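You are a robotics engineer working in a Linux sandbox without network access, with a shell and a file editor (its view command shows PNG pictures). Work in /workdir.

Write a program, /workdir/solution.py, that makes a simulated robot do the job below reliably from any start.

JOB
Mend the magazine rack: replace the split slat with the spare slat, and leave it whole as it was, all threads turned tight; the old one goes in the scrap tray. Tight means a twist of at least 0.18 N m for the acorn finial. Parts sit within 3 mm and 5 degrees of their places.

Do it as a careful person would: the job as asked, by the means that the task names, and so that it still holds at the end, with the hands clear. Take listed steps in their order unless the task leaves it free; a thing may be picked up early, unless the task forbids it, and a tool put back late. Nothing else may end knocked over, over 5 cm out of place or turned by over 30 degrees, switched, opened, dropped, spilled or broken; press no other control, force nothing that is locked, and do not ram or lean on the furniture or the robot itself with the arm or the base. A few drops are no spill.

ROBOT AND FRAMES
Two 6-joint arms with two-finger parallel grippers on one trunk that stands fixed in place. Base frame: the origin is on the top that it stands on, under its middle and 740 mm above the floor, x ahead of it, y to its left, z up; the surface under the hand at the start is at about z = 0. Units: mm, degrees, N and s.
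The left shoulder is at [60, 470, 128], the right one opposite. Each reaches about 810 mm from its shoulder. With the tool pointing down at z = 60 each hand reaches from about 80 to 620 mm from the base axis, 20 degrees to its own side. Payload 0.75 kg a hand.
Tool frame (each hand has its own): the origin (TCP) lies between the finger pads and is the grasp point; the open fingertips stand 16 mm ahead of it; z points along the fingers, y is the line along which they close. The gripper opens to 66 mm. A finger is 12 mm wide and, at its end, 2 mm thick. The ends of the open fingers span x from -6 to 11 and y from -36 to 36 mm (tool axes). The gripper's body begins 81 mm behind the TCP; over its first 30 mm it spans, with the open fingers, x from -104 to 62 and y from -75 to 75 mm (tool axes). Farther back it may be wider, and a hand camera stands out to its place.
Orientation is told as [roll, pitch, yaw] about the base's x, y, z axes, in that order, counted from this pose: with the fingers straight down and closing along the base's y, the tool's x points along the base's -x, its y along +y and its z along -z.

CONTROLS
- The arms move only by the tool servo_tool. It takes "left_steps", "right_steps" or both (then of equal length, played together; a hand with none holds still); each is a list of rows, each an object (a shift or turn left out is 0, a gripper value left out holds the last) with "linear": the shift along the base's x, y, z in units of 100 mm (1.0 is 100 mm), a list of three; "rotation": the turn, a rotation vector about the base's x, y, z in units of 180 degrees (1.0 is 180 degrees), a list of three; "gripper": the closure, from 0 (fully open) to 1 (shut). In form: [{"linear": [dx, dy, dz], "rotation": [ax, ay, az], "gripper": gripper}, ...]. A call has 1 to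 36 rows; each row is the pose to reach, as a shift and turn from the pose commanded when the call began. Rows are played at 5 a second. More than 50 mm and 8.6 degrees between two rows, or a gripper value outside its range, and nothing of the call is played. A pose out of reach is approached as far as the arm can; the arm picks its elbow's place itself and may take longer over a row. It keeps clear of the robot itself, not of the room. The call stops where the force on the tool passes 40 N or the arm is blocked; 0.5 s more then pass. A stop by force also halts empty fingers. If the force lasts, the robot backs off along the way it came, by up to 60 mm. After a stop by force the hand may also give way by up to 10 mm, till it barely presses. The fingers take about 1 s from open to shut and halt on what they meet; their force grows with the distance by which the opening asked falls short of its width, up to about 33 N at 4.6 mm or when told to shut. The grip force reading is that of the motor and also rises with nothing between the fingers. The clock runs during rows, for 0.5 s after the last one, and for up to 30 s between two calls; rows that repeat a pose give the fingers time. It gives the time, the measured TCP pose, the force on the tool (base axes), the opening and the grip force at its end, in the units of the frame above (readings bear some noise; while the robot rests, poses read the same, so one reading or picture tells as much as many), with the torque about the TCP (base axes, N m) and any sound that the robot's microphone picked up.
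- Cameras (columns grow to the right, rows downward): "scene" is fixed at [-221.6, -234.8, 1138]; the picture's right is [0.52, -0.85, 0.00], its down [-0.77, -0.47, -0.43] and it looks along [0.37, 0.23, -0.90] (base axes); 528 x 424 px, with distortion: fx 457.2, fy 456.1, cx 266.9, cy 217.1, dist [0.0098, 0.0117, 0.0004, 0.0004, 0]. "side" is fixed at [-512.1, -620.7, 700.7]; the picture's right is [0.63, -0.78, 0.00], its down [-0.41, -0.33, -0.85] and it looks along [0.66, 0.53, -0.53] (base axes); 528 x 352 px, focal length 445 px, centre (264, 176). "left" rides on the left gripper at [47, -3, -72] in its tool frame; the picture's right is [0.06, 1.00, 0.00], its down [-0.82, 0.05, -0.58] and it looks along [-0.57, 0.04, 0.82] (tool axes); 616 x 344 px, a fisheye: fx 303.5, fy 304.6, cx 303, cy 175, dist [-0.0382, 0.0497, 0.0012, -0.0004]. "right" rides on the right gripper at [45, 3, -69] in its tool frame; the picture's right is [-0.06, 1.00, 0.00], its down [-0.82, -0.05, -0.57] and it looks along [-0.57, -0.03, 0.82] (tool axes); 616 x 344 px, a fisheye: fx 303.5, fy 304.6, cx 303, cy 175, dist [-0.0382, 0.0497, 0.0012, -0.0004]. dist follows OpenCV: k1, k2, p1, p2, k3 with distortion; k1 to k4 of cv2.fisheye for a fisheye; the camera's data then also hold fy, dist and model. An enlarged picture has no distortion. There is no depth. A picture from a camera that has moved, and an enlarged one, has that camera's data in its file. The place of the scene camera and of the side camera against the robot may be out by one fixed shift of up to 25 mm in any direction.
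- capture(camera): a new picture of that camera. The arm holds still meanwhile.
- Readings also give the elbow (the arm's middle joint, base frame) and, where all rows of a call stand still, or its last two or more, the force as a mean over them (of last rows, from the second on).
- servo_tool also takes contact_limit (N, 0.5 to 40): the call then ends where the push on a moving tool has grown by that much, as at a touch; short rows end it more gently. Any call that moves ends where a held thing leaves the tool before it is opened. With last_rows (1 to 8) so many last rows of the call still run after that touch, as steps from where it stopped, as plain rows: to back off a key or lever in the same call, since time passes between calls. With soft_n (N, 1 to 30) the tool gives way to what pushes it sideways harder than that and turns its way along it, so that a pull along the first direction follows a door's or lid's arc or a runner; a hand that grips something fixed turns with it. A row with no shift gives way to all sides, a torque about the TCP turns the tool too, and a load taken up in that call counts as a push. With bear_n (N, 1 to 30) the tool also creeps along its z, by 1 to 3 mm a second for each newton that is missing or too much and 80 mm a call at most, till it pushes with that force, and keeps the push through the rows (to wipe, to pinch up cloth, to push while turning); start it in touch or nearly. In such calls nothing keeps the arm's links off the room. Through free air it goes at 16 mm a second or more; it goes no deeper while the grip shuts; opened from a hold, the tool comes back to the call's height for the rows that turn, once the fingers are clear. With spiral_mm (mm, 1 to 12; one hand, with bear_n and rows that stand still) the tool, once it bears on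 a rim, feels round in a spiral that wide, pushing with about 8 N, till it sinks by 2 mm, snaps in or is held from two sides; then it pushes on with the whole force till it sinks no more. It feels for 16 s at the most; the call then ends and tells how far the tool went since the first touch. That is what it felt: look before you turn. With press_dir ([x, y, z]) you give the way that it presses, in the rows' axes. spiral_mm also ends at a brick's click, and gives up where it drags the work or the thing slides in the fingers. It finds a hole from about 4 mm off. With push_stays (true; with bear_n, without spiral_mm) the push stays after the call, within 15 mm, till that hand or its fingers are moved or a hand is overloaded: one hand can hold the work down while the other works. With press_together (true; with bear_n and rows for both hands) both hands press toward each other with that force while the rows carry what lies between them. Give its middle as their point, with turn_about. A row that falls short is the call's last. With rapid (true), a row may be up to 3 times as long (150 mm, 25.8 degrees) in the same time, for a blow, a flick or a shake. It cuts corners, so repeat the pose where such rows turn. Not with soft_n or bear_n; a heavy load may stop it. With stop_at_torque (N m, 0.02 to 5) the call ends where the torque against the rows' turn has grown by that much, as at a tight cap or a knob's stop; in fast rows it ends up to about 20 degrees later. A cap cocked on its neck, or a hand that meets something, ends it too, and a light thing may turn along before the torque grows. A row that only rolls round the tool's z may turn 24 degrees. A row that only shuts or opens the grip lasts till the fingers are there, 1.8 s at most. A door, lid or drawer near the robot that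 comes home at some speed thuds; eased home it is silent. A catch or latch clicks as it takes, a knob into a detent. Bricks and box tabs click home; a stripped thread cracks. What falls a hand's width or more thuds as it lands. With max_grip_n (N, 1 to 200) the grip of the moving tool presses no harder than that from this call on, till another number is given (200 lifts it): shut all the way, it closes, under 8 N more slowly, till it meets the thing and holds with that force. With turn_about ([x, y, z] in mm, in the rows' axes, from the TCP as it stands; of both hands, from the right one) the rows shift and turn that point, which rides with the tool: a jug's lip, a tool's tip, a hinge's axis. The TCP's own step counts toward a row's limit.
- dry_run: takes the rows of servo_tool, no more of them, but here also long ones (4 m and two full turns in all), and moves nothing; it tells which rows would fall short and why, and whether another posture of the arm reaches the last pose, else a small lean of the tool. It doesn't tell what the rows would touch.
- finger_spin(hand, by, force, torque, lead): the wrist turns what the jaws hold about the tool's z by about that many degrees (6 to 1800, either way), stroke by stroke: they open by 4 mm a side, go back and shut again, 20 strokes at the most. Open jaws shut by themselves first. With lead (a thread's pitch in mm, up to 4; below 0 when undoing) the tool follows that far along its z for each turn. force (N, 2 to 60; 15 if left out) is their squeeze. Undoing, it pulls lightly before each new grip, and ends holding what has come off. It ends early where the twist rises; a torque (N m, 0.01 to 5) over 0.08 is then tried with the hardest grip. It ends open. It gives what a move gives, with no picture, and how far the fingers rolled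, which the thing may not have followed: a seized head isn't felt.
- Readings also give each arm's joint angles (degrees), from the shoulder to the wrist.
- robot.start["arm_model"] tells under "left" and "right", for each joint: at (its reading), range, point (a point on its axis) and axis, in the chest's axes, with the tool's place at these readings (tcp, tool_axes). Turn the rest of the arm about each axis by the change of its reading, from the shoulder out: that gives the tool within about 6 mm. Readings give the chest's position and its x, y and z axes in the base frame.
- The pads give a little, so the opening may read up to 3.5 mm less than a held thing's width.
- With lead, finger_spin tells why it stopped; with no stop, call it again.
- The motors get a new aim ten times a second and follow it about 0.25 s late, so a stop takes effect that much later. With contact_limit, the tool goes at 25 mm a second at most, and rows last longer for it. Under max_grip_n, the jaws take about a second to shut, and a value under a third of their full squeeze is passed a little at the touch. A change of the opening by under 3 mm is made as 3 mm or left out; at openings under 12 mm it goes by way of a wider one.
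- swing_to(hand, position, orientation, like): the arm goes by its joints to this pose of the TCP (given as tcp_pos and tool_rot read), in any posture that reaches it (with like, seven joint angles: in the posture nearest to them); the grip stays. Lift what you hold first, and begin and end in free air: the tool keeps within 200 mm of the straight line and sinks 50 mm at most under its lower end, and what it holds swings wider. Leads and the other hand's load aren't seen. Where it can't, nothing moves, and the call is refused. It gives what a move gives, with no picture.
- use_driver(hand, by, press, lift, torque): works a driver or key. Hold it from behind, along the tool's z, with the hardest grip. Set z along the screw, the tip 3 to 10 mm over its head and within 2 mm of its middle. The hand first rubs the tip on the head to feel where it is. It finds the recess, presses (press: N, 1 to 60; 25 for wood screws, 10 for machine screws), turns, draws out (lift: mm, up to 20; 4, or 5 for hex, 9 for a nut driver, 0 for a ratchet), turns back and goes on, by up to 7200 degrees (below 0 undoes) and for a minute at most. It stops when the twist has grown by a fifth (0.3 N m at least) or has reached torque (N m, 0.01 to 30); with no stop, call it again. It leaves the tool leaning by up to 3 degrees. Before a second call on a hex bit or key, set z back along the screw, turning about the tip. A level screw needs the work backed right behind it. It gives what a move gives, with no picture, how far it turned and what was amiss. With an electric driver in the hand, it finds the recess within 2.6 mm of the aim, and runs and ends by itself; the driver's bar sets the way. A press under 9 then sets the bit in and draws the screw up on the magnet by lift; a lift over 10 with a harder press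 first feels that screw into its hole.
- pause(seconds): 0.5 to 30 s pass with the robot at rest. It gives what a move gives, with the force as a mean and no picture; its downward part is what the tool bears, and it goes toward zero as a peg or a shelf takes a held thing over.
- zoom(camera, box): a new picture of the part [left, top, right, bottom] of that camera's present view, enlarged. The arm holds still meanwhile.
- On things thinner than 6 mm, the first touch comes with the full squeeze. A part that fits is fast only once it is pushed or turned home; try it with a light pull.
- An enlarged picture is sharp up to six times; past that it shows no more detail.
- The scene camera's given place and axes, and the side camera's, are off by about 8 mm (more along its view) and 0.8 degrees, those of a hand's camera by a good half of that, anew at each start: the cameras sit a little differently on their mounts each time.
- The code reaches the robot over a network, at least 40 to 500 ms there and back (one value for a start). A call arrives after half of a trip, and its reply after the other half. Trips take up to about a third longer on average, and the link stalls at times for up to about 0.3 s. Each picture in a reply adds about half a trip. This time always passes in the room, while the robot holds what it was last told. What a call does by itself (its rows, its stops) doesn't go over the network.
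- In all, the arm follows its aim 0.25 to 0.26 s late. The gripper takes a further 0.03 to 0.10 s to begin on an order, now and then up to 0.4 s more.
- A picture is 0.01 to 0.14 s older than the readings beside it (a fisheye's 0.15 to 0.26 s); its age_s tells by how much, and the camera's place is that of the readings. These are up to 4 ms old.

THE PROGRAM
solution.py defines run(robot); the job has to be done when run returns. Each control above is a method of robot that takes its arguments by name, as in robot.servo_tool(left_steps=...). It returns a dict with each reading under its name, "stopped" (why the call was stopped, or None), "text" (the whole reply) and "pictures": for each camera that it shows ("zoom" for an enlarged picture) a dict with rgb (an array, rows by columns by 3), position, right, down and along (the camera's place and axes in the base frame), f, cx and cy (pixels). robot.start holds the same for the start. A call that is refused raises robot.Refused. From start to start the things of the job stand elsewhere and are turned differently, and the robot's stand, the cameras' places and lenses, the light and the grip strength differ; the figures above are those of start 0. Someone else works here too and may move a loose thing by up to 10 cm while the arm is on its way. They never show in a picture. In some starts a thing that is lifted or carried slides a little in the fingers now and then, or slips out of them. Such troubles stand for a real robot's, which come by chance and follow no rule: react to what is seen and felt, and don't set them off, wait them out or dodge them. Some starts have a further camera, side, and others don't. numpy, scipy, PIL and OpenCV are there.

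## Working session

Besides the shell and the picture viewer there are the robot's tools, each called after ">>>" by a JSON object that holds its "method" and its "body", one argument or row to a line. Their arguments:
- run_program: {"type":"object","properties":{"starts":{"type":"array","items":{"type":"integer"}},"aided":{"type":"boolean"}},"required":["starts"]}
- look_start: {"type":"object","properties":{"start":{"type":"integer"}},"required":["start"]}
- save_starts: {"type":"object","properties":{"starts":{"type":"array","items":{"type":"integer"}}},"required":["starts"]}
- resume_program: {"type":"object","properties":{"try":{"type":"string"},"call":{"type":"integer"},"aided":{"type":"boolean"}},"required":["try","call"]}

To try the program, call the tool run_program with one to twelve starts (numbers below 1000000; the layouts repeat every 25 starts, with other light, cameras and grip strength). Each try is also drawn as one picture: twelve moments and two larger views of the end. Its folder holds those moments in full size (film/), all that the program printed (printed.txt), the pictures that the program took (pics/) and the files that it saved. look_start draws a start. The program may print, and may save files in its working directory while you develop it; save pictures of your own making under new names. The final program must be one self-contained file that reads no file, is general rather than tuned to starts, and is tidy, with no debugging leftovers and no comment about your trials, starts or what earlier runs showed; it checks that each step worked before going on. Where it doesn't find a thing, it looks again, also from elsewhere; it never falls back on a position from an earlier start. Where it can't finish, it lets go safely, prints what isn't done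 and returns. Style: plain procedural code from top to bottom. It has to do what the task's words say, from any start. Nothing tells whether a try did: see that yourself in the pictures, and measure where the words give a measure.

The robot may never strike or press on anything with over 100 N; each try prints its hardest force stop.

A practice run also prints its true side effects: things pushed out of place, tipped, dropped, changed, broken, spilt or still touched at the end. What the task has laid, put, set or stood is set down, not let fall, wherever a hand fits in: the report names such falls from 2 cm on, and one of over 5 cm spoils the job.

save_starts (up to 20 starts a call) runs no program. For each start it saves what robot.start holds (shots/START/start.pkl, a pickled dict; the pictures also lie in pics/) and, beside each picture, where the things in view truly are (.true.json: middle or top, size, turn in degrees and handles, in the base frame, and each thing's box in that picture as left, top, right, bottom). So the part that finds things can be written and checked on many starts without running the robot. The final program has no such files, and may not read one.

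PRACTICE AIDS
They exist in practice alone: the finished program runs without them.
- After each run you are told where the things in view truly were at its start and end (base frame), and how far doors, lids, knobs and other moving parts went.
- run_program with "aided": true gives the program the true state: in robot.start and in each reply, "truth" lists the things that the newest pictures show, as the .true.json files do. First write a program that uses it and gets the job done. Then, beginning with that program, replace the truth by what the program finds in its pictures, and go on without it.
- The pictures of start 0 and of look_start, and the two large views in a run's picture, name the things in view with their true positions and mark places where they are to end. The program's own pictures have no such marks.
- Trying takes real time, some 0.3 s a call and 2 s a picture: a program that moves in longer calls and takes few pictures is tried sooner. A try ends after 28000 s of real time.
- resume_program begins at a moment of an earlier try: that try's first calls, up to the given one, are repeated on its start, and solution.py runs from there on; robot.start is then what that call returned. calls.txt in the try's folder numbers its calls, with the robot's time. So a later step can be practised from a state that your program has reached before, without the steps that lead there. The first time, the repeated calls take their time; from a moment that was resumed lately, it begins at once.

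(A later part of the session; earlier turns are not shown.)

```bash
cd /workdir && wc -l src/* && cat src/h_skills.py
```

```text
     8 src/_head.txt
   123 src/a_geom.py
   194 src/b_fit.py
   119 src/c_things.py
   275 src/d_world.py
   232 src/e_motion.py
   164 src/f_find.py
   196 src/g_room.py
   703 src/h_skills.py
   177 src/i_job.py
  2191 total


# ---------------------------------------------------------------- looking with the hands

# Places (as for the left hand), yaws and leans from which a hand's camera overlooks the bench.
LOOKOUTS = [((330, 330, 320), -150, 0), ((360, 170, 330), -195, 0), ((190, 400, 320), -20, 15), ((230, 190, 330), 50, 10),
            ((330, 200, 330), -45, 10)]
JOSTLE = np.array([1.5, 1.5, 0, 0, 0, 0.5])


def other_hand(hand):
    return HANDS[hand == "left"]


def look(world, camera, *names, points=None):
    """Takes a picture and fits the named things to it. Tells for each of them whether it is there."""
    picture = snap(world, camera, points)
    return [sight(world, picture, name, least=LEAST_SHARE[kind(name)]) > 0 for name in names]


def rest(world, hand):
    """Draws the hand back to its own side. A part in it is kept level."""
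    now, tool = located(world, hand), tool_pose((250, SIDE[hand] * 400, 340), -40 * SIDE[hand])
    if held_by(world, hand):
        tool[:3, :3] = turn(Z * (tool_yaw(tool) - tool_yaw(now))) @ now[:3, :3]
    if np.linalg.norm(now[:3, 3] - tool[:3, 3]) > 30:
        travel(world, hand, tool, within=15)


def lookouts(world, name):
    """The cameras to search with, and the hands' poses for it; first those near the last place of name."""
    fixed = [(camera, None) for camera in world["lens"] if camera not in HANDS]
    views = [(hand, tool_pose((x, SIDE[hand] * y, z), SIDE[hand] * yaw, lean))
             for (x, y, z), yaw, lean in LOOKOUTS for hand in HANDS]
    if name in world["frames"]:
        last = at_height(located(world, name), 340)[:3, 3]
        near = [(hand, tool_pose(last - 70 * turn(Z * yaw) @ X, yaw)) for hand in HANDS for yaw in range(0, 360, 90)]
        near = sorted((view for view in near if leeway(world, *view) > 5), key=lambda view: -leeway(world, *view))
        views = near[:3] + sorted(views, key=lambda view: -SIDE[view[0]] * last[1])
    return fixed + views if name in ("rack", "leaflet") else views + fixed


def search(world, name):
    """Searches the bench for name, from one place after another. Tells whether it was found."""
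    for camera, tool in lookouts(world, name):
        if tool is not None:
            rest(world, other_hand(camera))
            if not held_by(world, camera):
                set_grip(world, camera, FULL_OPENING)
            travel(world, camera, within_reach(world, camera, tool), within=15)
        picture = snap(world, camera)
        for landmark in ("rack", "leaflet"):
            if landmark != name and landmark in world["shapes"]:
                sight(world, picture, landmark, least=0.45)
        if spot(world, picture, name):
            return True
    return False


def find(world, name):
    if not search(world, name):
        raise RuntimeError(f"the {name} was not found")


def see_loose(world, hand, name, slack=24):
    """Looks at a thing on the bench, which someone may have moved. Tells whether it is in the picture, in the same posture."""
    picture = snap(world, hand)
    return (still_there(world, picture, name, slack) or spot(world, picture, name)) and name in world["shapes"]


def in_tray(world, name):
    """Looks into the tray. Tells whether a good length of pale wood shows on its floor."""
    floor = bench_grid((-52, -147), (53, 148), 3.0) + Z * (TRAY_FLOOR + 10)
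    rest(world, "right")
    set_grip(world, "left", FULL_OPENING)
    for back, yaw in (((190, 60, 320), -160), ((60, 190, 320), -100)):
        view = tool_pose(located(world, "tray")[:3, 3] + back, yaw)
        travel(world, "left", within_reach(world, "left", view), within=15)
        picture = snap(world, "left")
        if not (still_there(world, picture, "tray") or spot(world, picture, "tray")):
            find(world, "tray")
            continue
        pale = look_up(world, picture, likeness(world, picture, name, "tray"), carry(located(world, "tray"), floor))
        log('TRAY', np.any(pale > 0.5, axis=0).mean(), np.mean(pale > 0.5))
        if np.any(pale > 0.5, axis=0).mean() > 0.5:
            return True
    return False


def jostled(world, amount=1.0):
    loosen(world, "rack", amount * JOSTLE)


def note_fitted(world, name, fitted):
    """A fitted part counts as a piece of the rack."""
    if fitted:
        lose_track(world, name)
    world["fitted"] = world["fitted"] | {name} if fitted else world["fitted"] - {name}
    world["shapes"]["rack"] = rack_solids(world["fitted"])


def rack_seen(world, hand):
    """Looks at the rack, which may have been nudged. Tells whether it is there."""
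    return sight_anew(world, snap(world, hand), "rack", JOSTLE, 0.3)


def see_rack(world, hand):
    if not rack_seen(world, hand):
        raise RuntimeError("the rack is not where it was")


def see_held(world, hand, name):
    """Looks how the part lies in the fingers now. Tells whether it is still deep in them, and not tipped."""
    bar = kind(name) in BARS
    doubts = (0, 1.5, 1.5, 2 * bar, 0, 0)
    loosen(world, name, doubts)
    seen = sight_anew(world, snap(world, hand), name, doubts, 0.25 if bar else 0.2)
    slip = offset(inverse(world["gripped"][hand]), inverse(world["frames"][name]))
    log('HELD', seen, slip)
    return slip[2] > -9 and (not bar or seen and abs(slip[4]) < 8)


def calibrate(world, hand):
    """Learns the errors of an arm and its camera from views of its own fingers, against the pale bench, and of the rack."""
    side, seen = SIDE[hand], 0
    regain_command(world, hand)
    for x, y, yaw in ((300, 340, -10), (300, 340, -35), (340, 230, 0), (280, 400, -20)):
        travel(world, hand, tool_pose((x, side * y, 330), side * yaw), within=15)
        seen += sight_fingers(world, snap(world, hand), hand) > 0
        if seen == 2:
            break
    if not seen:
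        raise RuntimeError(f"the {hand} camera does not make out the fingers")
    seen = 0
    for (x, y, z), yaw, lean in (((170, 300, 340), 110, 15), ((210, 200, 330), 130, 5), ((110, 170, 320), 90, 15),
                                 ((130, 260, 330), 80, 0)):
        view = located(world, "rack") @ tool_pose((x, side * y, z), -side * yaw, lean)
        travel(world, hand, within_reach(world, hand, view), within=10)
        picture = snap(world, hand)
        afresh = copied(world)
        if sight(world, picture, "rack"):
            seen += 1
        elif not seen and spot(afresh, picture, "rack"):
            world.update(afresh)
    if seen < 2:
        raise RuntimeError(f"the {hand} camera does not make out the rack")


def blemishes(world, picture):
    """For each slat, how red the reddest spot on its inner face is and how dark its darkest streak."""
    ys, zs = np.arange(-100, 101, 1.5), np.arange(-6, 6.1, 1.0)
    rack = relation(world, "picture", "rack")[0]
    smooth = cv2.GaussianBlur(shades(picture), (0, 0), 1.5)
    covers = placed(world["shapes"]["rack"], rack) + [
        part for hand in HANDS for part in placed(shape_of(world, hand)[:6], relation(world, "picture", hand)[0])]
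    result = np.zeros((6, 2))
    for level in range(6):
        points = carry(rack @ slat_seat(level), [(6, y, z) for y in ys for z in zs])
        pixels = project(picture, points)
        shown = inside(picture, pixels) & (cast(covers, unit(points))[0] > np.linalg.norm(points, axis=1) - 1)
        if shown.sum() > 200:
            values = sample(smooth, pixels[shown])
            values -= np.median(values, 0)
            result[level] = np.sort(values[:, 1])[-12], -np.sort(values[:, 0])[40]
    return result


def split_level(world):
    """Which slat is the split one, counted from the lowest."""
    face = [(6, y, z) for y in (-110, 110) for z in (SLAT_FLOOR, POST_TOP)]
    for hand, y, yaw in (("right", -80, 160), ("left", 80, -160), ("right", -20, 175)):
        rest(world, other_hand(hand))
        travel(world, hand, within_reach(world, hand, located(world, "rack") @ tool_pose((140, y, 300), yaw)), within=8)
        see_rack(world, hand)
        marks = blemishes(world, snap(world, hand, carry(located(world, "rack"), face)))
        log('MARKS', marks.T)
        scores = marks @ (1, 0.2)
        if np.diff(np.sort(scores))[-1] > 0.15:
            return int(scores.argmax())
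    raise RuntimeError("no slat looks split")


# ---------------------------------------------------------------- taking and letting go

def close_on(world, hand, name):
    """Shuts the fingers. If they hold the part, it lies squarely between them and moves with them."""
    set_grip(world, hand, 0)
    if not holds(world, hand, name):
        return False
    if form(name) == "finial":
        yaw = heading(inverse(located(world, name)) @ located(world, hand) @ inverse(grip_on(name, hand)))
        world["frames"][name] = world["frames"][name] @ spin(Z * yaw)
    hang(world, name, hand)
    frame = world["frames"][name]
    frame = spin(np.degrees(np.cross(frame[:3, 0], Y * np.sign(frame[1, 0])))) @ frame
    frame[1, 3] = 0
    force_onto(world, name, frame, np.array([0, 1, 1, 1, 0, 0]), (0.2, 0.5, 0.5, 0.3, 0.4, 0.2))
    world["gripped"][hand] = frame
    return True


def open_for(world, hand, name):
    set_grip(world, hand, WIDTH[form(name)] + GRIP_SPARE)


def relax(world, hand):
    """Takes the strain out of the arm, so that it does not spring when the fingers open."""
    move(world, hand, located(world, hand), free=False)


def let_go(world, hand, name):
    """Opens the fingers and draws them up, clear of the part."""
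    open_for(world, hand, name)
    tool = located(world, hand)
    reach(world, hand, raised(tool, 25), within_reach(world, hand, raised(tool, 55)), step=15, within=6)


def tool_for(world, name, frame):
    """The pose of the holding hand that brings its part to frame."""
    return frame @ inverse(world["frames"][name])


def lower(world, hand, name, frame):
    """Lowers the part until it rests at frame, and lets go."""
    reach(world, hand, tool_for(world, name, raised(frame, 14)), step=12, within=3)
    tool = tool_for(world, name, raised(frame, -3.5))
    if move(world, hand, tool, step=3, free=False) == OUT_OF_REACH and located(world, name)[2, 3] > frame[2, 3] + 3:
        give_up(world, hand, tool, OUT_OF_REACH)
    relax(world, hand)
    place = located(world, name)
    define(world, name, upright(*place[:2, 3], frame[2, 3], heading(place)), (2, 3, 0.3, 0.1, 0.1, form(name) != "finial"))
    let_go(world, hand, name)


def come_down_on(world, hand, name, grip):
    """Lowers the open fingers around a part on the bench, as long as it stays where it was."""
    planned = located(world, name)
    travel(world, hand, raised(planned @ grip, 90), within=5)
    for height, slack in ((35, 11), (0, 60), (None, 60)):  # From close by, the end of a bar shows poorly.
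        if not see_loose(world, hand, name, slack):
            return False
        if form(name) == "finial":
            world["frames"][name][:3, :3] = planned[:3, :3]
        found = upright(*located(world, name)[:3, 3], heading(located(world, name)))
        moved, planned = offset(planned, found), found
        if np.linalg.norm(moved[:3]) > (4 if height is None else 15) or abs(moved[5]) > (8 if kind(name) in BARS else 20):
            return False
        if height is not None:
            reach(world, hand, raised(planned @ grip, height), step=12, within=2)
        loosen(world, name, ON_BENCH * (1, 2, 0, 0, 0, 0.5 * (kind(name) in BARS)))
    world["frames"][name] = planned
    return True


def make_room(world, name, hands, room_left):
    """Slides the rack away from a part if it is the rack that keeps the hands off it. Tells whether it did."""
    wider, hand, frame, grip = choose_grip(world, name, hands, obstacles(world, name, "rack"))
    if wider > room_left + 3:
        slide_rack(world, *plan_slide(world, places_clear_of(world, hand, name, frame @ grip))[1:], 4)
    elif room_left < -8:
        lose_track(world, name)
        raise RuntimeError(f"there is no room to take the {name}")
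    return wider > room_left + 3


def take_from_bench(world, name, hands):
    """Grips a part that stands or lies on the bench and lifts it. Gives the one of the hands that holds it."""
    for _ in range(5):
        if not known_posture(world, name):
            find(world, name)
        name = known_posture(world, name)
        room_left, hand, frame, grip = choose_grip(world, name, hands, obstacles(world, name))
        log('GRIP', name, room_left, hand, frame[:3, 3], heading(frame), grip[:3, 3], turn_of(grip @ inverse(grip_on(name, hand))))
        if room_left < 0 and make_room(world, name, hands, room_left):
            continue
        if np.linalg.norm((located(world, other_hand(hand)) - located(world, name))[:2, 3]) < 330:
            rest(world, other_hand(hand))
        stand(world, name, frame, 6, 3)
        open_for(world, hand, name)
        if come_down_on(world, hand, name, grip) and close_on(world, hand, name):
            place = located(world, name)
            reach(world, hand, raised(located(world, hand), 40), step=8, within=6)
            if see_held(world, hand, name):
                if form(name) == kind(name) and not fit_for_work(hand, name, grip):
                    world["makeshift grips"].append((name, grip))
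                return hand
            lower(world, hand, name, upright(*place[:2, 3], STANDS_AT[form(name)], heading(place)))
        else:
            let_go(world, hand, name)
    raise RuntimeError(f"the {name} could not be picked up")


def hand_over(world, giver, name):
    """Passes a slat that is held by its edges to the other hand, which takes it by its faces."""
    taker, fallen, side = other_hand(giver), held_by(world, giver), SIDE[giver]
    along = 107 - side * inverse(world["frames"][fallen])[1, 3]
    rest(world, taker)
    open_for(world, taker, name)
    offered = upright(260, 0, 320, -30 * side) @ spin(-X * 45 * side) @ spin(Z * 90 * side)
    travel(world, giver, tool_for(world, fallen, offered), within=5)
    for back, approach in ((80, travel), (35, reach), (0, reach)):
        grip = spin(-Y * 90) @ raised(grip_on(name, taker, along), back)
        approach(world, taker, located(world, fallen) @ grip, within=2.5)
        sight_anew(world, snap(world, taker), fallen, (0.3, 2, 1, 1.5, 1, 0.5), 0.25)
    define(world, name, spin(-Y * 90), np.ones(6), fallen)
    if not close_on(world, taker, name):
        lose_track(world, name)
        raise RuntimeError(f"the {taker} hand did not get hold of the {name}")
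    world["shapes"][name] = SLAT
    lose_track(world, fallen)
    open_for(world, giver, fallen)
    reach(world, giver, located(world, giver) @ shift(z=-70), step=15, within=8)
    rest(world, giver)
    see_held(world, taker, name)
    return taker


def set_down(world, hand, name, frame):
    travel(world, hand, tool_for(world, name, raised(frame, 70)), within=5)
< truncated lines 331-409 >
...m(name)]
    note_fitted(world, name, False)


def take_bar(world, hand, name):
    """Draws the rail or the uppermost slat straight up and off the rack. Tells whether it was there."""
    if form(name) == "slat":  # One that leans in the mouth of its grooves is pushed upright by the fingers.
        world["frames"][name] = shift(0, *world["frames"][name][1:3, 3])
    frame = world["frames"][name]
    level, slope = upright(*frame[:3, 3], heading(frame)), np.degrees(np.arcsin(frame[2, 1]))
    if abs(slope) < 20:
        grip = raised(level, 2.5) @ grip_on(name, hand)
    else:  # A rail that has tipped into the rack is taken by its upper end, and levelled on the way out.
        grip = level @ spin(X * slope) @ grip_on(name, hand, 90, 20)
    rest(world, other_hand(hand))
    open_for(world, hand, name)
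    travel(world, hand, located(world, "rack") @ raised(grip, 40), within=3)
    see_rack(world, hand)
    reach(world, hand, located(world, "rack") @ grip, step=12, within=1.5)
    see_rack(world, hand)
    if not close_on(world, hand, name):
        return False
    stops = [raised(located(world, hand), max(STUD_TOP - grip[2, 3], 0) + 35)]
    if abs(slope) >= 20:
        stops.append(tool_for(world, name, located(world, "rack") @ shift(DEPTH / 2, SIDE[hand] * 50, 265)))
    stopped = move(world, hand, *stops, step=6, swing=3, free=False)
    if stopped:
        raise RuntimeError(f"the {name} does not come out: {stopped}")
    jostled(world)
    see_rack(world, hand)
    return True


def stand_by(world, hand, rise=0.0):
    """Brings this hand to where it watches the other one's work on the rack."""
    view = raised(located(world, "rack") @ viewpoint(hand), rise)
    miss = offset(view, located(world, hand))
    if np.abs(miss).max() > 70 or np.abs(miss[3:]).max() > 10:
        set_grip(world, hand, FULL_OPENING)
        travel(world, hand, view, within=8)
    elif np.linalg.norm(miss[:3]) > 15:
        reach(world, hand, view, within=8)
    see_rack(world, hand)


def perches(world, name):
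    """How and where, in the rack's frame, a part that fell over the rack may have come to rest on it."""
    seat = world["seats"][name]
    if kind(name) == "finial":
        return [(name, raised(seat, 3), (2, 2, 6, 2, 2, 1))]
    if kind(name) == "rail":
        places = [(0, 206, 0), (0, 218, -5), (0, 218, 5), (-6, 229, 0), (6, 229, 0)]
        return [(name, shift(x, 0, z) @ spin(X * slope), (5, 5, 4, 2, 12, 1.5)) for x, z, slope in places]
    return [*[(name, shift(z=z), (1, 2, 6, 3, 1, 0.5)) for z in np.arange(seat[2, 3] + 3, POST_TOP + 20, 15)],
            *[(name, shift(x, 0, POST_TOP + 5) @ spin(Y * 10 * x), (2, 2, 2, 1, 8, 0.5)) for x in (-5, 5)],
            *[("fallen " + name, shift(x, 0, POST_TOP + 6), (5, 3, 1, 0.5, 2, 1.5)) for x in (-6, 6)]]


def look_on_rack(world, name):
    """Sees, with both hands, whether a part that was lost over the rack has come to rest on it."""
    if room(rack_at(located(world, "rack")), at_height(located(world, name), 100), np.zeros((1, 3))) > 100:
        return
    for hand in HANDS:
        set_grip(world, hand, FULL_OPENING)
        stand_by(world, hand, 30)
    seat = world["seats"][name]
    points = carry(located(world, "rack") @ raised(seat, 3), edge_points([BULK[form(name)]])) if kind(name) == "finial" else None
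    pictures = {hand: snap(world, hand, points) for hand in HANDS}
    best, known = 0, world
    for posture, place, doubts in perches(world, name):
        trial = copied(world)
        mounted(trial, posture, place, doubts)
        shares = [sight(trial, viewed(trial, hand, pictures[hand]), posture, least=LEAST_SHARE[kind(name)]) for hand in HANDS * 2]
        share = max(shares[2:]) if kind(name) == "finial" else min(shares[2:])
        log('PERCH', posture, place[:3, 3], np.array(shares), offset(np.eye(4), trial["frames"][posture]))
        if share > best and trial["frames"][posture][2, 3] > seat[2, 3] - 4:
            best, known = share, trial
    world.update(known)


def look_in_rack(world, name):
    """Sees how the rail lies on the rack's crossbars, or has tipped into the rack over one of them."""
    places = [upright(x, y, z, yaw) @ spin(X * slope) for x in range(35, 90, 18) for yaw in (-9, 0, 9)
              for y, z, slope in ((10, 190, 0), (35, 125, 35), (-35, 125, -35))]
    shares = np.zeros(len(places))
    views = [(hand, tool_pose((75, SIDE[hand] * 80, 300), -170 * SIDE[hand])) for hand in HANDS]
    for round_, (hand, view) in enumerate(views + [(hand, raised(viewpoint(hand), 30)) for hand in HANDS]):
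        rest(world, other_hand(hand))
        travel(world, hand, within_reach(world, hand, located(world, "rack") @ view), within=8)
        see_rack(world, hand)
        picture = snap(world, hand)
        DUMP(world, picture)
        for k, place in enumerate(places):
            trial = copied(world)
            mounted(trial, name, place, np.array([6, 12, 4, 2, 8, 3]) / (1 + round_))
            shares[k] += sight(trial, picture, name, least=0.25) / 4
            places[k] = trial["frames"][name]
    for k in np.argsort(-shares)[:4]: log('INRACK', '%.2f' % shares[k], offset(np.eye(4), places[k]))
    if shares.max() < 0.3:
        raise RuntimeError(f"the {name} was not found")
    mounted(world, name, places[shares.argmax()], (1, 4, 1, 1, 3, 0.5))


def sight_end(world, picture, name):
    """The sides of a bar look alike all along it, so its nearer end is checked by itself and, if need be, sought."""
    frame = relation(world, "picture", name)[0]
    end, *others = sorted(PIECES[kind(name)], key=lambda piece: np.linalg.norm(carry(frame, piece["ends"].mean((0, 1)))))
    best, known = max(sight(copied(world), picture, name, [end], others, least=0.1) + 0.1, 0.35), world
    for slide in range(-48, 49, 8) if best < 0.5 else []:
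        trial = copied(world)
        trial["frames"][name] = world["frames"][name] @ shift(y=slide)
        loosen(trial, name, (0, 4, 0, 0, 0, 0))
        share = sight(trial, picture, name, [end], others)
        if share > best:
            best, known = share, trial
    log('END', name, '%.2f' % best, '%.1f' % offset(located(world, name), located(known, name))[1])
    world.update(known)


def watch(world, hand, name, rim, doubts, rise=0.0):
    """Sees, from the other hand and then from the holding one, how the part stands to the rack."""
    viewer, bar = other_hand(hand), kind(name) in BARS
    y = SIDE[viewer] * 120 if bar else world["seats"][name][1, 3]
    heights = (rim - 20, relation(world, "rack", name)[0][2, 3] + (25 if bar else 45))
    near = carry(located(world, "rack"), [(x, y + dy, z) for x in (-20, 20) for dy in (-30, 30) for z in heights])
    jostled(world, 0.7)
    loosen(world, name, doubts)
    for more in (0, 25, 50):
        stand_by(world, viewer, rise + more)
        picture = snap(world, viewer, near)
        if sight(world, picture, "rack", least=0.25) and sight_anew(world, picture, name, doubts, 0.23 if bar else 0.15):
            break
    else:
        raise RuntimeError(f"the {name} cannot be made out over the rack")
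    if bar:
        sight_end(world, picture, name)
    look(world, hand, "rack", name)
    if bar:
        look(world, hand, "rack", name, points=near)


def misfit(world, name, seat):
    """How far the ends of the held part lie from where they are in its seat, in the rack's axes."""
    ends = np.array([-Y, Y]) * SLAT_END * (kind(name) in BARS)
    return carry(relation(world, "rack", name)[0], ends) - carry(seat, ends)


def rock_down(world, hand, name, drop):
    """Lowers the part while the wrist sways a little, so that it slips in wherever it meets a rim."""
    tool, rack = located(world, hand), located(world, "rack")
    wrist = carry(tool, -Z * HAND_LENGTH)
    count = 6 * int(np.ceil(drop / 4.2))
    stops = []
    for k in range(1, count + 1):
        sway = 0.6 * np.sin(k * np.pi / 3) * rack[:3, 0]
        if kind(name) == "finial":
            sway = 0.6 * sway + 0.35 * np.sin(k * np.pi / 6) * rack[:3, 1]
        stops.append(raised(spin(sway, wrist) @ tool, -drop * k / count))
    move(world, hand, *stops, free=False)


def enter(world, hand, name, seat, rim, depth):
    """Brings the part over its seat and feeds it in, past the height rim where it would catch."""
    rise = rim + STANDS_AT[form(name)] - seat[2, 3]
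    seat = shift(*np.multiply(SEEN_OFF[kind(name)], (1, SIDE[hand]))) @ seat

    def aim(height):
        return tool_for(world, name, located(world, "rack") @ raised(seat, rise + height))

    stand_by(world, other_hand(hand), STUD_TOP + 12 - rim)
    travel(world, hand, overhead(world, hand, aim(0)), within=8)
    if not see_held(world, hand, name):
        raise RuntimeError(f"the {name} has slid in the fingers")
    reach(world, hand, aim(STUD_TOP + 18 - rim), step=15, within=3)
    watch(world, hand, name, rim, (0.1, 5, 2.5, 3, 0.5, 0.2), STUD_TOP + 12 - rim)
    if not well_held(world, hand, name):
        raise RuntimeError(f"the {name} lies askew in the fingers")
    for _ in range(6):
        for _ in range(4):
            height = relation(world, "rack", name)[0][2, 3] - seat[2, 3] - rise
            reach(world, hand, aim(max(height, 6)), aim(6), step=8, within=0.7, tries=4)
            watch(world, hand, name, rim, (0.05, 0.7, 0.7, 0.7, 0.2, 0.1))
            miss = misfit(world, name, seat)
            log('HOVER', miss.ravel() - [0, 0, rise] * 2)
            if np.abs(miss[:, :2]).max() < 1.1 and np.ptp(miss[:, 2]) < 3:
                break
        rock_down(world, hand, name, miss[:, 2].mean() - rise + depth)
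        watch(world, hand, name, rim, (0.2, 1, 3, 2.5, 0.5, 0.3))
        miss = misfit(world, name, seat)
        log('DOWN', miss.ravel() - [0, 0, rise] * 2)
        if miss[:, 2].max() < rise - 2.8:
            return
        reach(world, hand, raised(located(world, hand), 20), step=5, within=4)
        watch(world, hand, name, rim, (0.2, 1.5, 2.5, 2.5, 0.5, 0.3))
    raise RuntimeError(f"the {name} does not go into its place")


def fit_bar(world, hand, name):
    """Feeds a slat into its grooves, or the rail onto its studs, and lowers it home."""
    seat = world["seats"][name]
    enter(world, hand, name, seat, POST_TOP if kind(name) == "slat" else STUD_TOP, 12)
    for _ in range(3):
        move(world, hand, tool_for(world, name, located(world, "rack") @ raised(seat, -2.5)), step=4, free=False)
        loosen(world, name, (0.2, 1, 2, 1.5, 0.5, 0.3))
        jostled(world)
        for camera in (other_hand(hand), hand):
            look(world, camera, "rack", name)
        miss = misfit(world, name, seat)
        log('HOME', miss.ravel())
        if miss[:, 2].mean() < 2 and np.abs(miss).max() < 5:
            break
    else:
        raise RuntimeError(f"the {name} does not go home")
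    relax(world, hand)
    note_fitted(world, name, True)
    let_go(world, hand, name)
    jostled(world)
    see_rack(world, hand)


# ---------------------------------------------------------------- the finials

STROKE, TIGHT_TWIST = 150.0, 0.35
STROKE_RISE = PITCH * STROKE / 180


def finial_gap(world, hand, name, expected):
    """Centres the open fingers on the finial that stands on its stud. Gives how high it stands over the rail."""
    roll(world, hand, -wrist_angle(world, hand))
    mounted(world, name, raised(world["seats"][name], np.clip(expected, 0, LOOSE_GAP)), (0.3, 0.3, 1.6, 1, 1, 0))
    jostled(world)
    see_rack(world, hand)
    for points in (None, carry(located(world, name), [(-35, 0, -25), (35, 0, 55)])):
        look(world, other_hand(hand), "rack", name, points=points)
    gap = world["frames"][name][2, 3] - RAIL_TOP
    place = carry(located(world, "rack") @ world["seats"][name], Z * (gap + GRIP_HEIGHT["finial"]))
    reach(world, hand, tool_pose(place, tool_yaw(located(world, hand))), step=10, within=1.5)
    log('GAP', expected, gap)
    return gap


def regrip(world, hand, name, angle):
    roll(world, hand, angle - wrist_angle(world, hand))
    set_grip(world, hand, 0)
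    return holds(world, hand, name)


def unscrew(world, hand, name):
    """Turns the finial off its stud, stroke by stroke, and lifts it. Tells whether it was there."""
    stand_by(world, other_hand(hand))
    open_for(world, hand, name)
    travel(world, hand, located(world, name) @ tool_pose(Z * 70, -90 * SIDE[hand]), within=3)
    see_rack(world, hand)
    reach(world, hand, located(world, name) @ tool_pose(Z * GRIP_HEIGHT["finial"], -90 * SIDE[hand]), step=10, within=1.5)
    gap = world["frames"][name][2, 3] - RAIL_TOP
    for _ in range(7):
        for _ in range(3):
            if not regrip(world, hand, name, -STROKE):
                return False
            roll(world, hand, 2 * STROKE)
            open_for(world, hand, name)
        before, gap = gap, finial_gap(world, hand, name, gap + 3 * STROKE_RISE)
        if before > LOOSE_GAP - 2 and gap < before + 2 * STROKE_RISE and close_on(world, hand, name):
            reach(world, hand, raised(located(world, hand), 30), step=4, within=5)
            jostled(world)
            see_rack(world, hand)
            see_held(world, hand, name)
            return True
    raise RuntimeError(f"the {name} does not come undone")


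def tighten(world, hand):
    """Turns on in small steps while the twist grows. Tells whether the finial has come tight."""
    twists = []
    while len(twists) < 14 and max(twists, default=0) < TIGHT_TWIST:
        roll(world, hand, -3, step=1)
        twists.append(-np.dot(world["reading"][hand + "_wrist_torque"], located(world, hand)[:3, 2]))
    log('TWISTS', np.array(twists))
    return twists[-1] >= TIGHT_TWIST or np.median(twists[-7:]) > 0.25


def screw_on(world, hand, name):
    """Sets the finial on its stud and turns it down, stroke by stroke, until it is tight."""
    enter(world, hand, name, world["seats"][name] @ spin(-Z * 90), STUD_TOP, 7)
    relax(world, hand)
    gap = LOOSE_GAP
    mounted(world, name, raised(world["seats"][name], gap), np.ones(6))
    for stroke in range(16):
        begun = wrist_angle(world, hand)
        stopped = roll(world, hand, -STROKE - begun, step=12, stop_at_torque=0.12)
        gap -= PITCH * (begun - wrist_angle(world, hand)) / 360
        log('STROKE', stroke, wrist_angle(world, hand), world["reading"][hand + "_wrist_torque"], stopped)
        open_for(world, hand, name)
        if stopped or stroke % 3 == 0:
            gap = finial_gap(world, hand, name, gap)
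        if stopped and gap < 1.5:
            tight = regrip(world, hand, name, 30) and tighten(world, hand)
            open_for(world, hand, name)
            if tight:
                note_fitted(world, name, True)
                let_go(world, hand, name)
                return
        if not regrip(world, hand, name, STROKE):
            lose_track(world, name)
            raise RuntimeError(f"the {name} is not on its stud")
    raise RuntimeError(f"the {name} does not come tight")
```

```bash
cd /workdir && sed -n 328,412p src/h_skills.py; cat src/i_job.py
```

```text
        find(world, name)


def stand_up(world, hand, name):
    """Swings a finial that was picked up from its side onto its foot. How it then stands has to be seen afresh."""
    lose_track(world, held_by(world, hand))
    world["gripped"][hand] = world["gripped"][hand] @ TOPPLED["finial"]
    define(world, name, world["gripped"][hand], (0.2, 1, 1, 0.3, 0.3, 0.3), hand)
    world["shapes"][name] = FINIAL
    set_down(world, hand, name, parking_place(world, hand, name))
    find(world, name)


# ---------------------------------------------------------------- sliding the rack

MOST_LEAD = np.array([26, 26, 0, 0, 0, 6])


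def drag(world, hand, goal, within):
    """Draws the held rack to the goal in short steps. The arm gives, so its aim is led by what it trails."""
    first, grip = located(world, "rack"), relation(world, "rack", hand)[0]
    count, lead, held = strides(first, goal, 20, 3), np.zeros(6), grip
    for k in range(1, count + 12):
        aim = between(first, goal, min(k / count, 1)) @ shift(DEPTH)
        if move(world, hand, nudged(aim, lead) @ shift(-DEPTH) @ grip, step=8, swing=2, free=False):
            raise RuntimeError("the rack does not slide")
        rail = located(world, hand) @ inverse(held) @ shift(DEPTH, 0, RAIL_TOP)
        stand(world, "rack", upright(*rail[:3, 3], heading(rail)) @ shift(-DEPTH), 3, 1.5)
        if k >= count:
            see_rack(world, hand)
            held = relation(world, "rack", hand)[0]
        miss = offset(located(world, "rack") @ shift(DEPTH), aim) * ON_BENCH
        log('drag', k, count, 'miss', miss[[0, 1, 5]], 'lead', lead[[0, 1, 5]])
        size = np.linalg.norm(miss * (1, 1, 0, 0, 0, 3))
        if k >= count and size < within:
            return
        lead = np.clip(lead + miss * (0.6 + 1.5 / max(size, 1.5)), -MOST_LEAD, MOST_LEAD)


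def slide_rack(world, hand, stops, within):
    """Holds the rack by its fixed rail and slides it over the bench through the stops."""
    grip = rack_grip(hand)
    rest(world, other_hand(hand))
    set_grip(world, hand, FULL_OPENING)
    travel(world, hand, raised(located(world, "rack") @ grip, 45), within=3)
    see_rack(world, hand)
    reach(world, hand, located(world, "rack") @ grip, step=12, within=2)
    see_rack(world, hand)
    set_grip(world, hand, 0)
    if not holds(world, hand, "rail"):
        raise RuntimeError("the rack could not be gripped")
    jostled(world)
    see_rack(world, hand)
    drag(world, hand, stops[0], 12)
    drag(world, hand, stops[1], within)
    relax(world, hand)
    let_go(world, hand, "rail")
    jostled(world)
    see_rack(world, hand)
    log('SLID', offset(stops[1], located(world, "rack")))


# ---------------------------------------------------------------- the rail and the slats

# By how much a seated part seems to lie off its seat, in the rack's axes (as when the left hand holds it).
SEEN_OFF = {"slat": (-0.6, 0.5), "rail": (-0.8, 1.0), "finial": (-0.4, 0.0)}


def mounted(world, name, seat, doubts):
    define(world, name, seat, doubts, "rack")
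    world["shapes"][name] = SHAPES[form(name)]
    note_fitted(world, name, False)


def take_bar(world, hand, name):
    """Draws the rail or the uppermost slat straight up and off the rack. Tells whether it was there."""
    if form(name) == "slat":  # One that leans in the mouth of its grooves is pushed upright by the fingers.
        world["frames"][name] = shift(0, *world["frames"][name][1:3, 3])
    frame = world["frames"][name]
    level, slope = upright(*frame[:3, 3], heading(frame)), np.degrees(np.arcsin(frame[2, 1]))
    if abs(slope) < 20:
        grip = raised(level, 2.5) @ grip_on(name, hand)
    else:  # A rail that has tipped into the rack is taken by its upper end, and levelled on the way out.
        grip = level @ spin(X * slope) @ grip_on(name, hand, 90, 20)
    rest(world, other_hand(hand))


# ---------------------------------------------------------------- the steps of the job

def take(world, name):
    """Takes a part from the rack or from the bench. Gives the hand that holds it."""
    hand = "right" if name == "right finial" else "left"
    if name in world["fitted"]:
        mounted(world, name, world["seats"][name], (0.3, 0.6, 0.3, 0.1, 0.3, 0.2))
    elif not known_posture(world, name):
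        look_on_rack(world, name)
        if kind(name) == "rail" and not known_posture(world, name) and not search(world, name):
            look_in_rack(world, name)
            hand = "right" if world["frames"][name][2, 1] < -0.3 else "left"
    posture = known_posture(world, name)
    if posture and world["parent"][posture] == "rack":
        if (unscrew if kind(name) == "finial" else take_bar)(world, hand, posture):
            return hand
        let_go(world, hand, posture)
        lose_track(world, posture)
    return take_from_bench(world, name, [hand] if kind(name) == "finial" else HANDS)


def survey(world):
    find(world, "rack")
    search(world, "leaflet")
    for hand in HANDS:
        calibrate(world, hand)
        rest(world, hand)
    find(world, "tray")
    find(world, "spare slat")
    split = list(SEATS)[-1 - split_level(world)]
    world["seats"].update({"split slat": SEATS[split], "spare slat": SEATS[split]})
    world["fitted"] = world["fitted"] - {split} | {"split slat"}
    world["above"] = list(SEATS)[:list(SEATS).index(split)]
    define(world, "home", np.eye(4), np.zeros(6), "rack")
    hang(world, "home", None)


def rack_in_reach(world):
    return working_leeway(world, located(world, "rack")) > -3


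def bring_rack_into_reach(world):
    if rack_in_reach(world):
        return
    gap, hand, stops = plan_slide(world, working_places(world))
    if gap < 15 and "spare slat" in world["shapes"] and world["parent"]["spare slat"] is None:
        wider, _, world["rack's way"] = plan_slide(world, working_places(world, "spare slat"), "spare slat")
        if wider > gap + 6:
            park(world, take(world, "spare slat"))
            gap, hand, stops = plan_slide(world, working_places(world))
    log('PLAN', gap, hand, [(stop[:2, 3], heading(stop)) for stop in stops])
    world["rack's way"] = stops[1:]
    slide_rack(world, hand, stops, 4)


def lay_ready(world, name):
    """Moves a part out of a cramped spot, while there is room, so that it can be gripped well later on."""
    for _ in range(3):
        bring_rack_into_reach(world)
        if not known_posture(world, name):
            find(world, name)
        if known_posture(world, name) != name:
            return
        _, hand, _, grip = choose_grip(world, name, HANDS, obstacles(world, name))
        if fit_for_work(hand, name, grip):
            return
        park(world, take(world, name))


def take_off(world, name):
    bring_rack_into_reach(world)
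    park(world, take(world, name))


def scrap(world, name):
    if name not in world["fitted"] and in_tray(world, name):
        return
    bring_rack_into_reach(world)
    hand = take(world, name)
    held = held_by(world, hand)
    travel(world, hand, tool_for(world, held, raised(tray_place(world, hand, held), 200)), within=8)
    loosen(world, "tray", ON_BENCH * (3, 3, 0, 0, 0, 1))
    if not see_loose(world, hand, "tray"):
        find(world, "tray")
    set_down(world, hand, held, tray_place(world, hand, held))
    if not in_tray(world, held):
        lose_track(world, held)
        raise RuntimeError(f"the {name} does not lie in the tray")


def refit(world, name):
    for _ in range(5):
        bring_rack_into_reach(world)
        hand = take(world, name)
        if form(held_by(world, hand)) == "fallen slat":
            hand = hand_over(world, hand, name)
        if form(held_by(world, hand)) == "fallen finial":
            stand_up(world, hand, name)
        elif rack_in_reach(world) and well_held(world, hand, name):
            return (fit_bar if kind(name) in BARS else screw_on)(world, hand, name)
        else:
            park(world, hand)
    raise RuntimeError(f"the {name} cannot be gripped so as to fit it")


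def put_rack_back(world):
    for _ in range(3):
        _, hand, stops = plan_slide(world, home_places(world))
        log('PLAN', hand, [(stop[:2, 3], heading(stop)) for stop in stops])
        if np.linalg.norm(offset(stops[1], located(world, "rack")) * (1, 1, 0, 0, 0, 2)) < 2.5:
            break
        slide_rack(world, hand, stops, 2)


def steps_of(world):
    """What is to be done, in order: the words for it, the function that does it, and the part."""
    return [("slide the rack into reach", bring_rack_into_reach),
            ("lay the spare slat ready", lay_ready, "spare slat"),
            *[(f"take off the {name}", take_off, name) for name in world["above"]],
            ("lay the split slat in the scrap tray", scrap, "split slat"),
            *[(f"fit the {name}", refit, name) for name in ["spare slat"] + world["above"][::-1]],
            ("slide the rack back", put_rack_back)]


# ---------------------------------------------------------------- mishaps

def clear_hands(world):
    """Opens the fingers that carry nothing, and draws both hands back."""
    for hand in HANDS:
        if not held_by(world, hand):
            set_grip(world, hand, world["reading"][hand + "_opening"] + GRIP_SPARE)
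        rest(world, hand)


def empty_hands(world):
    for hand in HANDS:
        if held_by(world, hand):
            park(world, hand)


def recover(world):
    """Frees the hands and finds out how things stand."""
    clear_hands(world)
    if "home" in world["frames"]:
        viewer = min(HANDS, key=lambda hand: held_by(world, hand) is not None)
        travel(world, viewer, within_reach(world, viewer, raised(located(world, "rack") @ viewpoint(viewer), 60)), within=15)
        if not rack_seen(world, viewer):
            find(world, "rack")
    empty_hands(world)


def persist(world, words, step, *details):
    """Does a step; after a mishap it starts the step afresh. Tells whether it was done."""
    for attempt in range(8):
        try:
            if attempt:
                recover(world)
            step(world, *details)
            return True
        except (RuntimeError, world["robot"].Refused) as trouble:
            log(traceback.format_exc())
            print(f"Trying to {words}: {trouble}")
    return False


def run(robot):
    world = new_world(robot)
    steps = [("mend the rack",)]
    if persist(world, "look the job over", survey):
        steps = steps_of(world)
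        while steps and persist(world, *steps[0]):
            steps.pop(0)
    for last_step in (empty_hands, clear_hands):
        persist(world, "leave the hands clear", last_step)
    print("Not done: " + "; ".join(step[0] for step in steps) if steps else "The rack is mended.")
```

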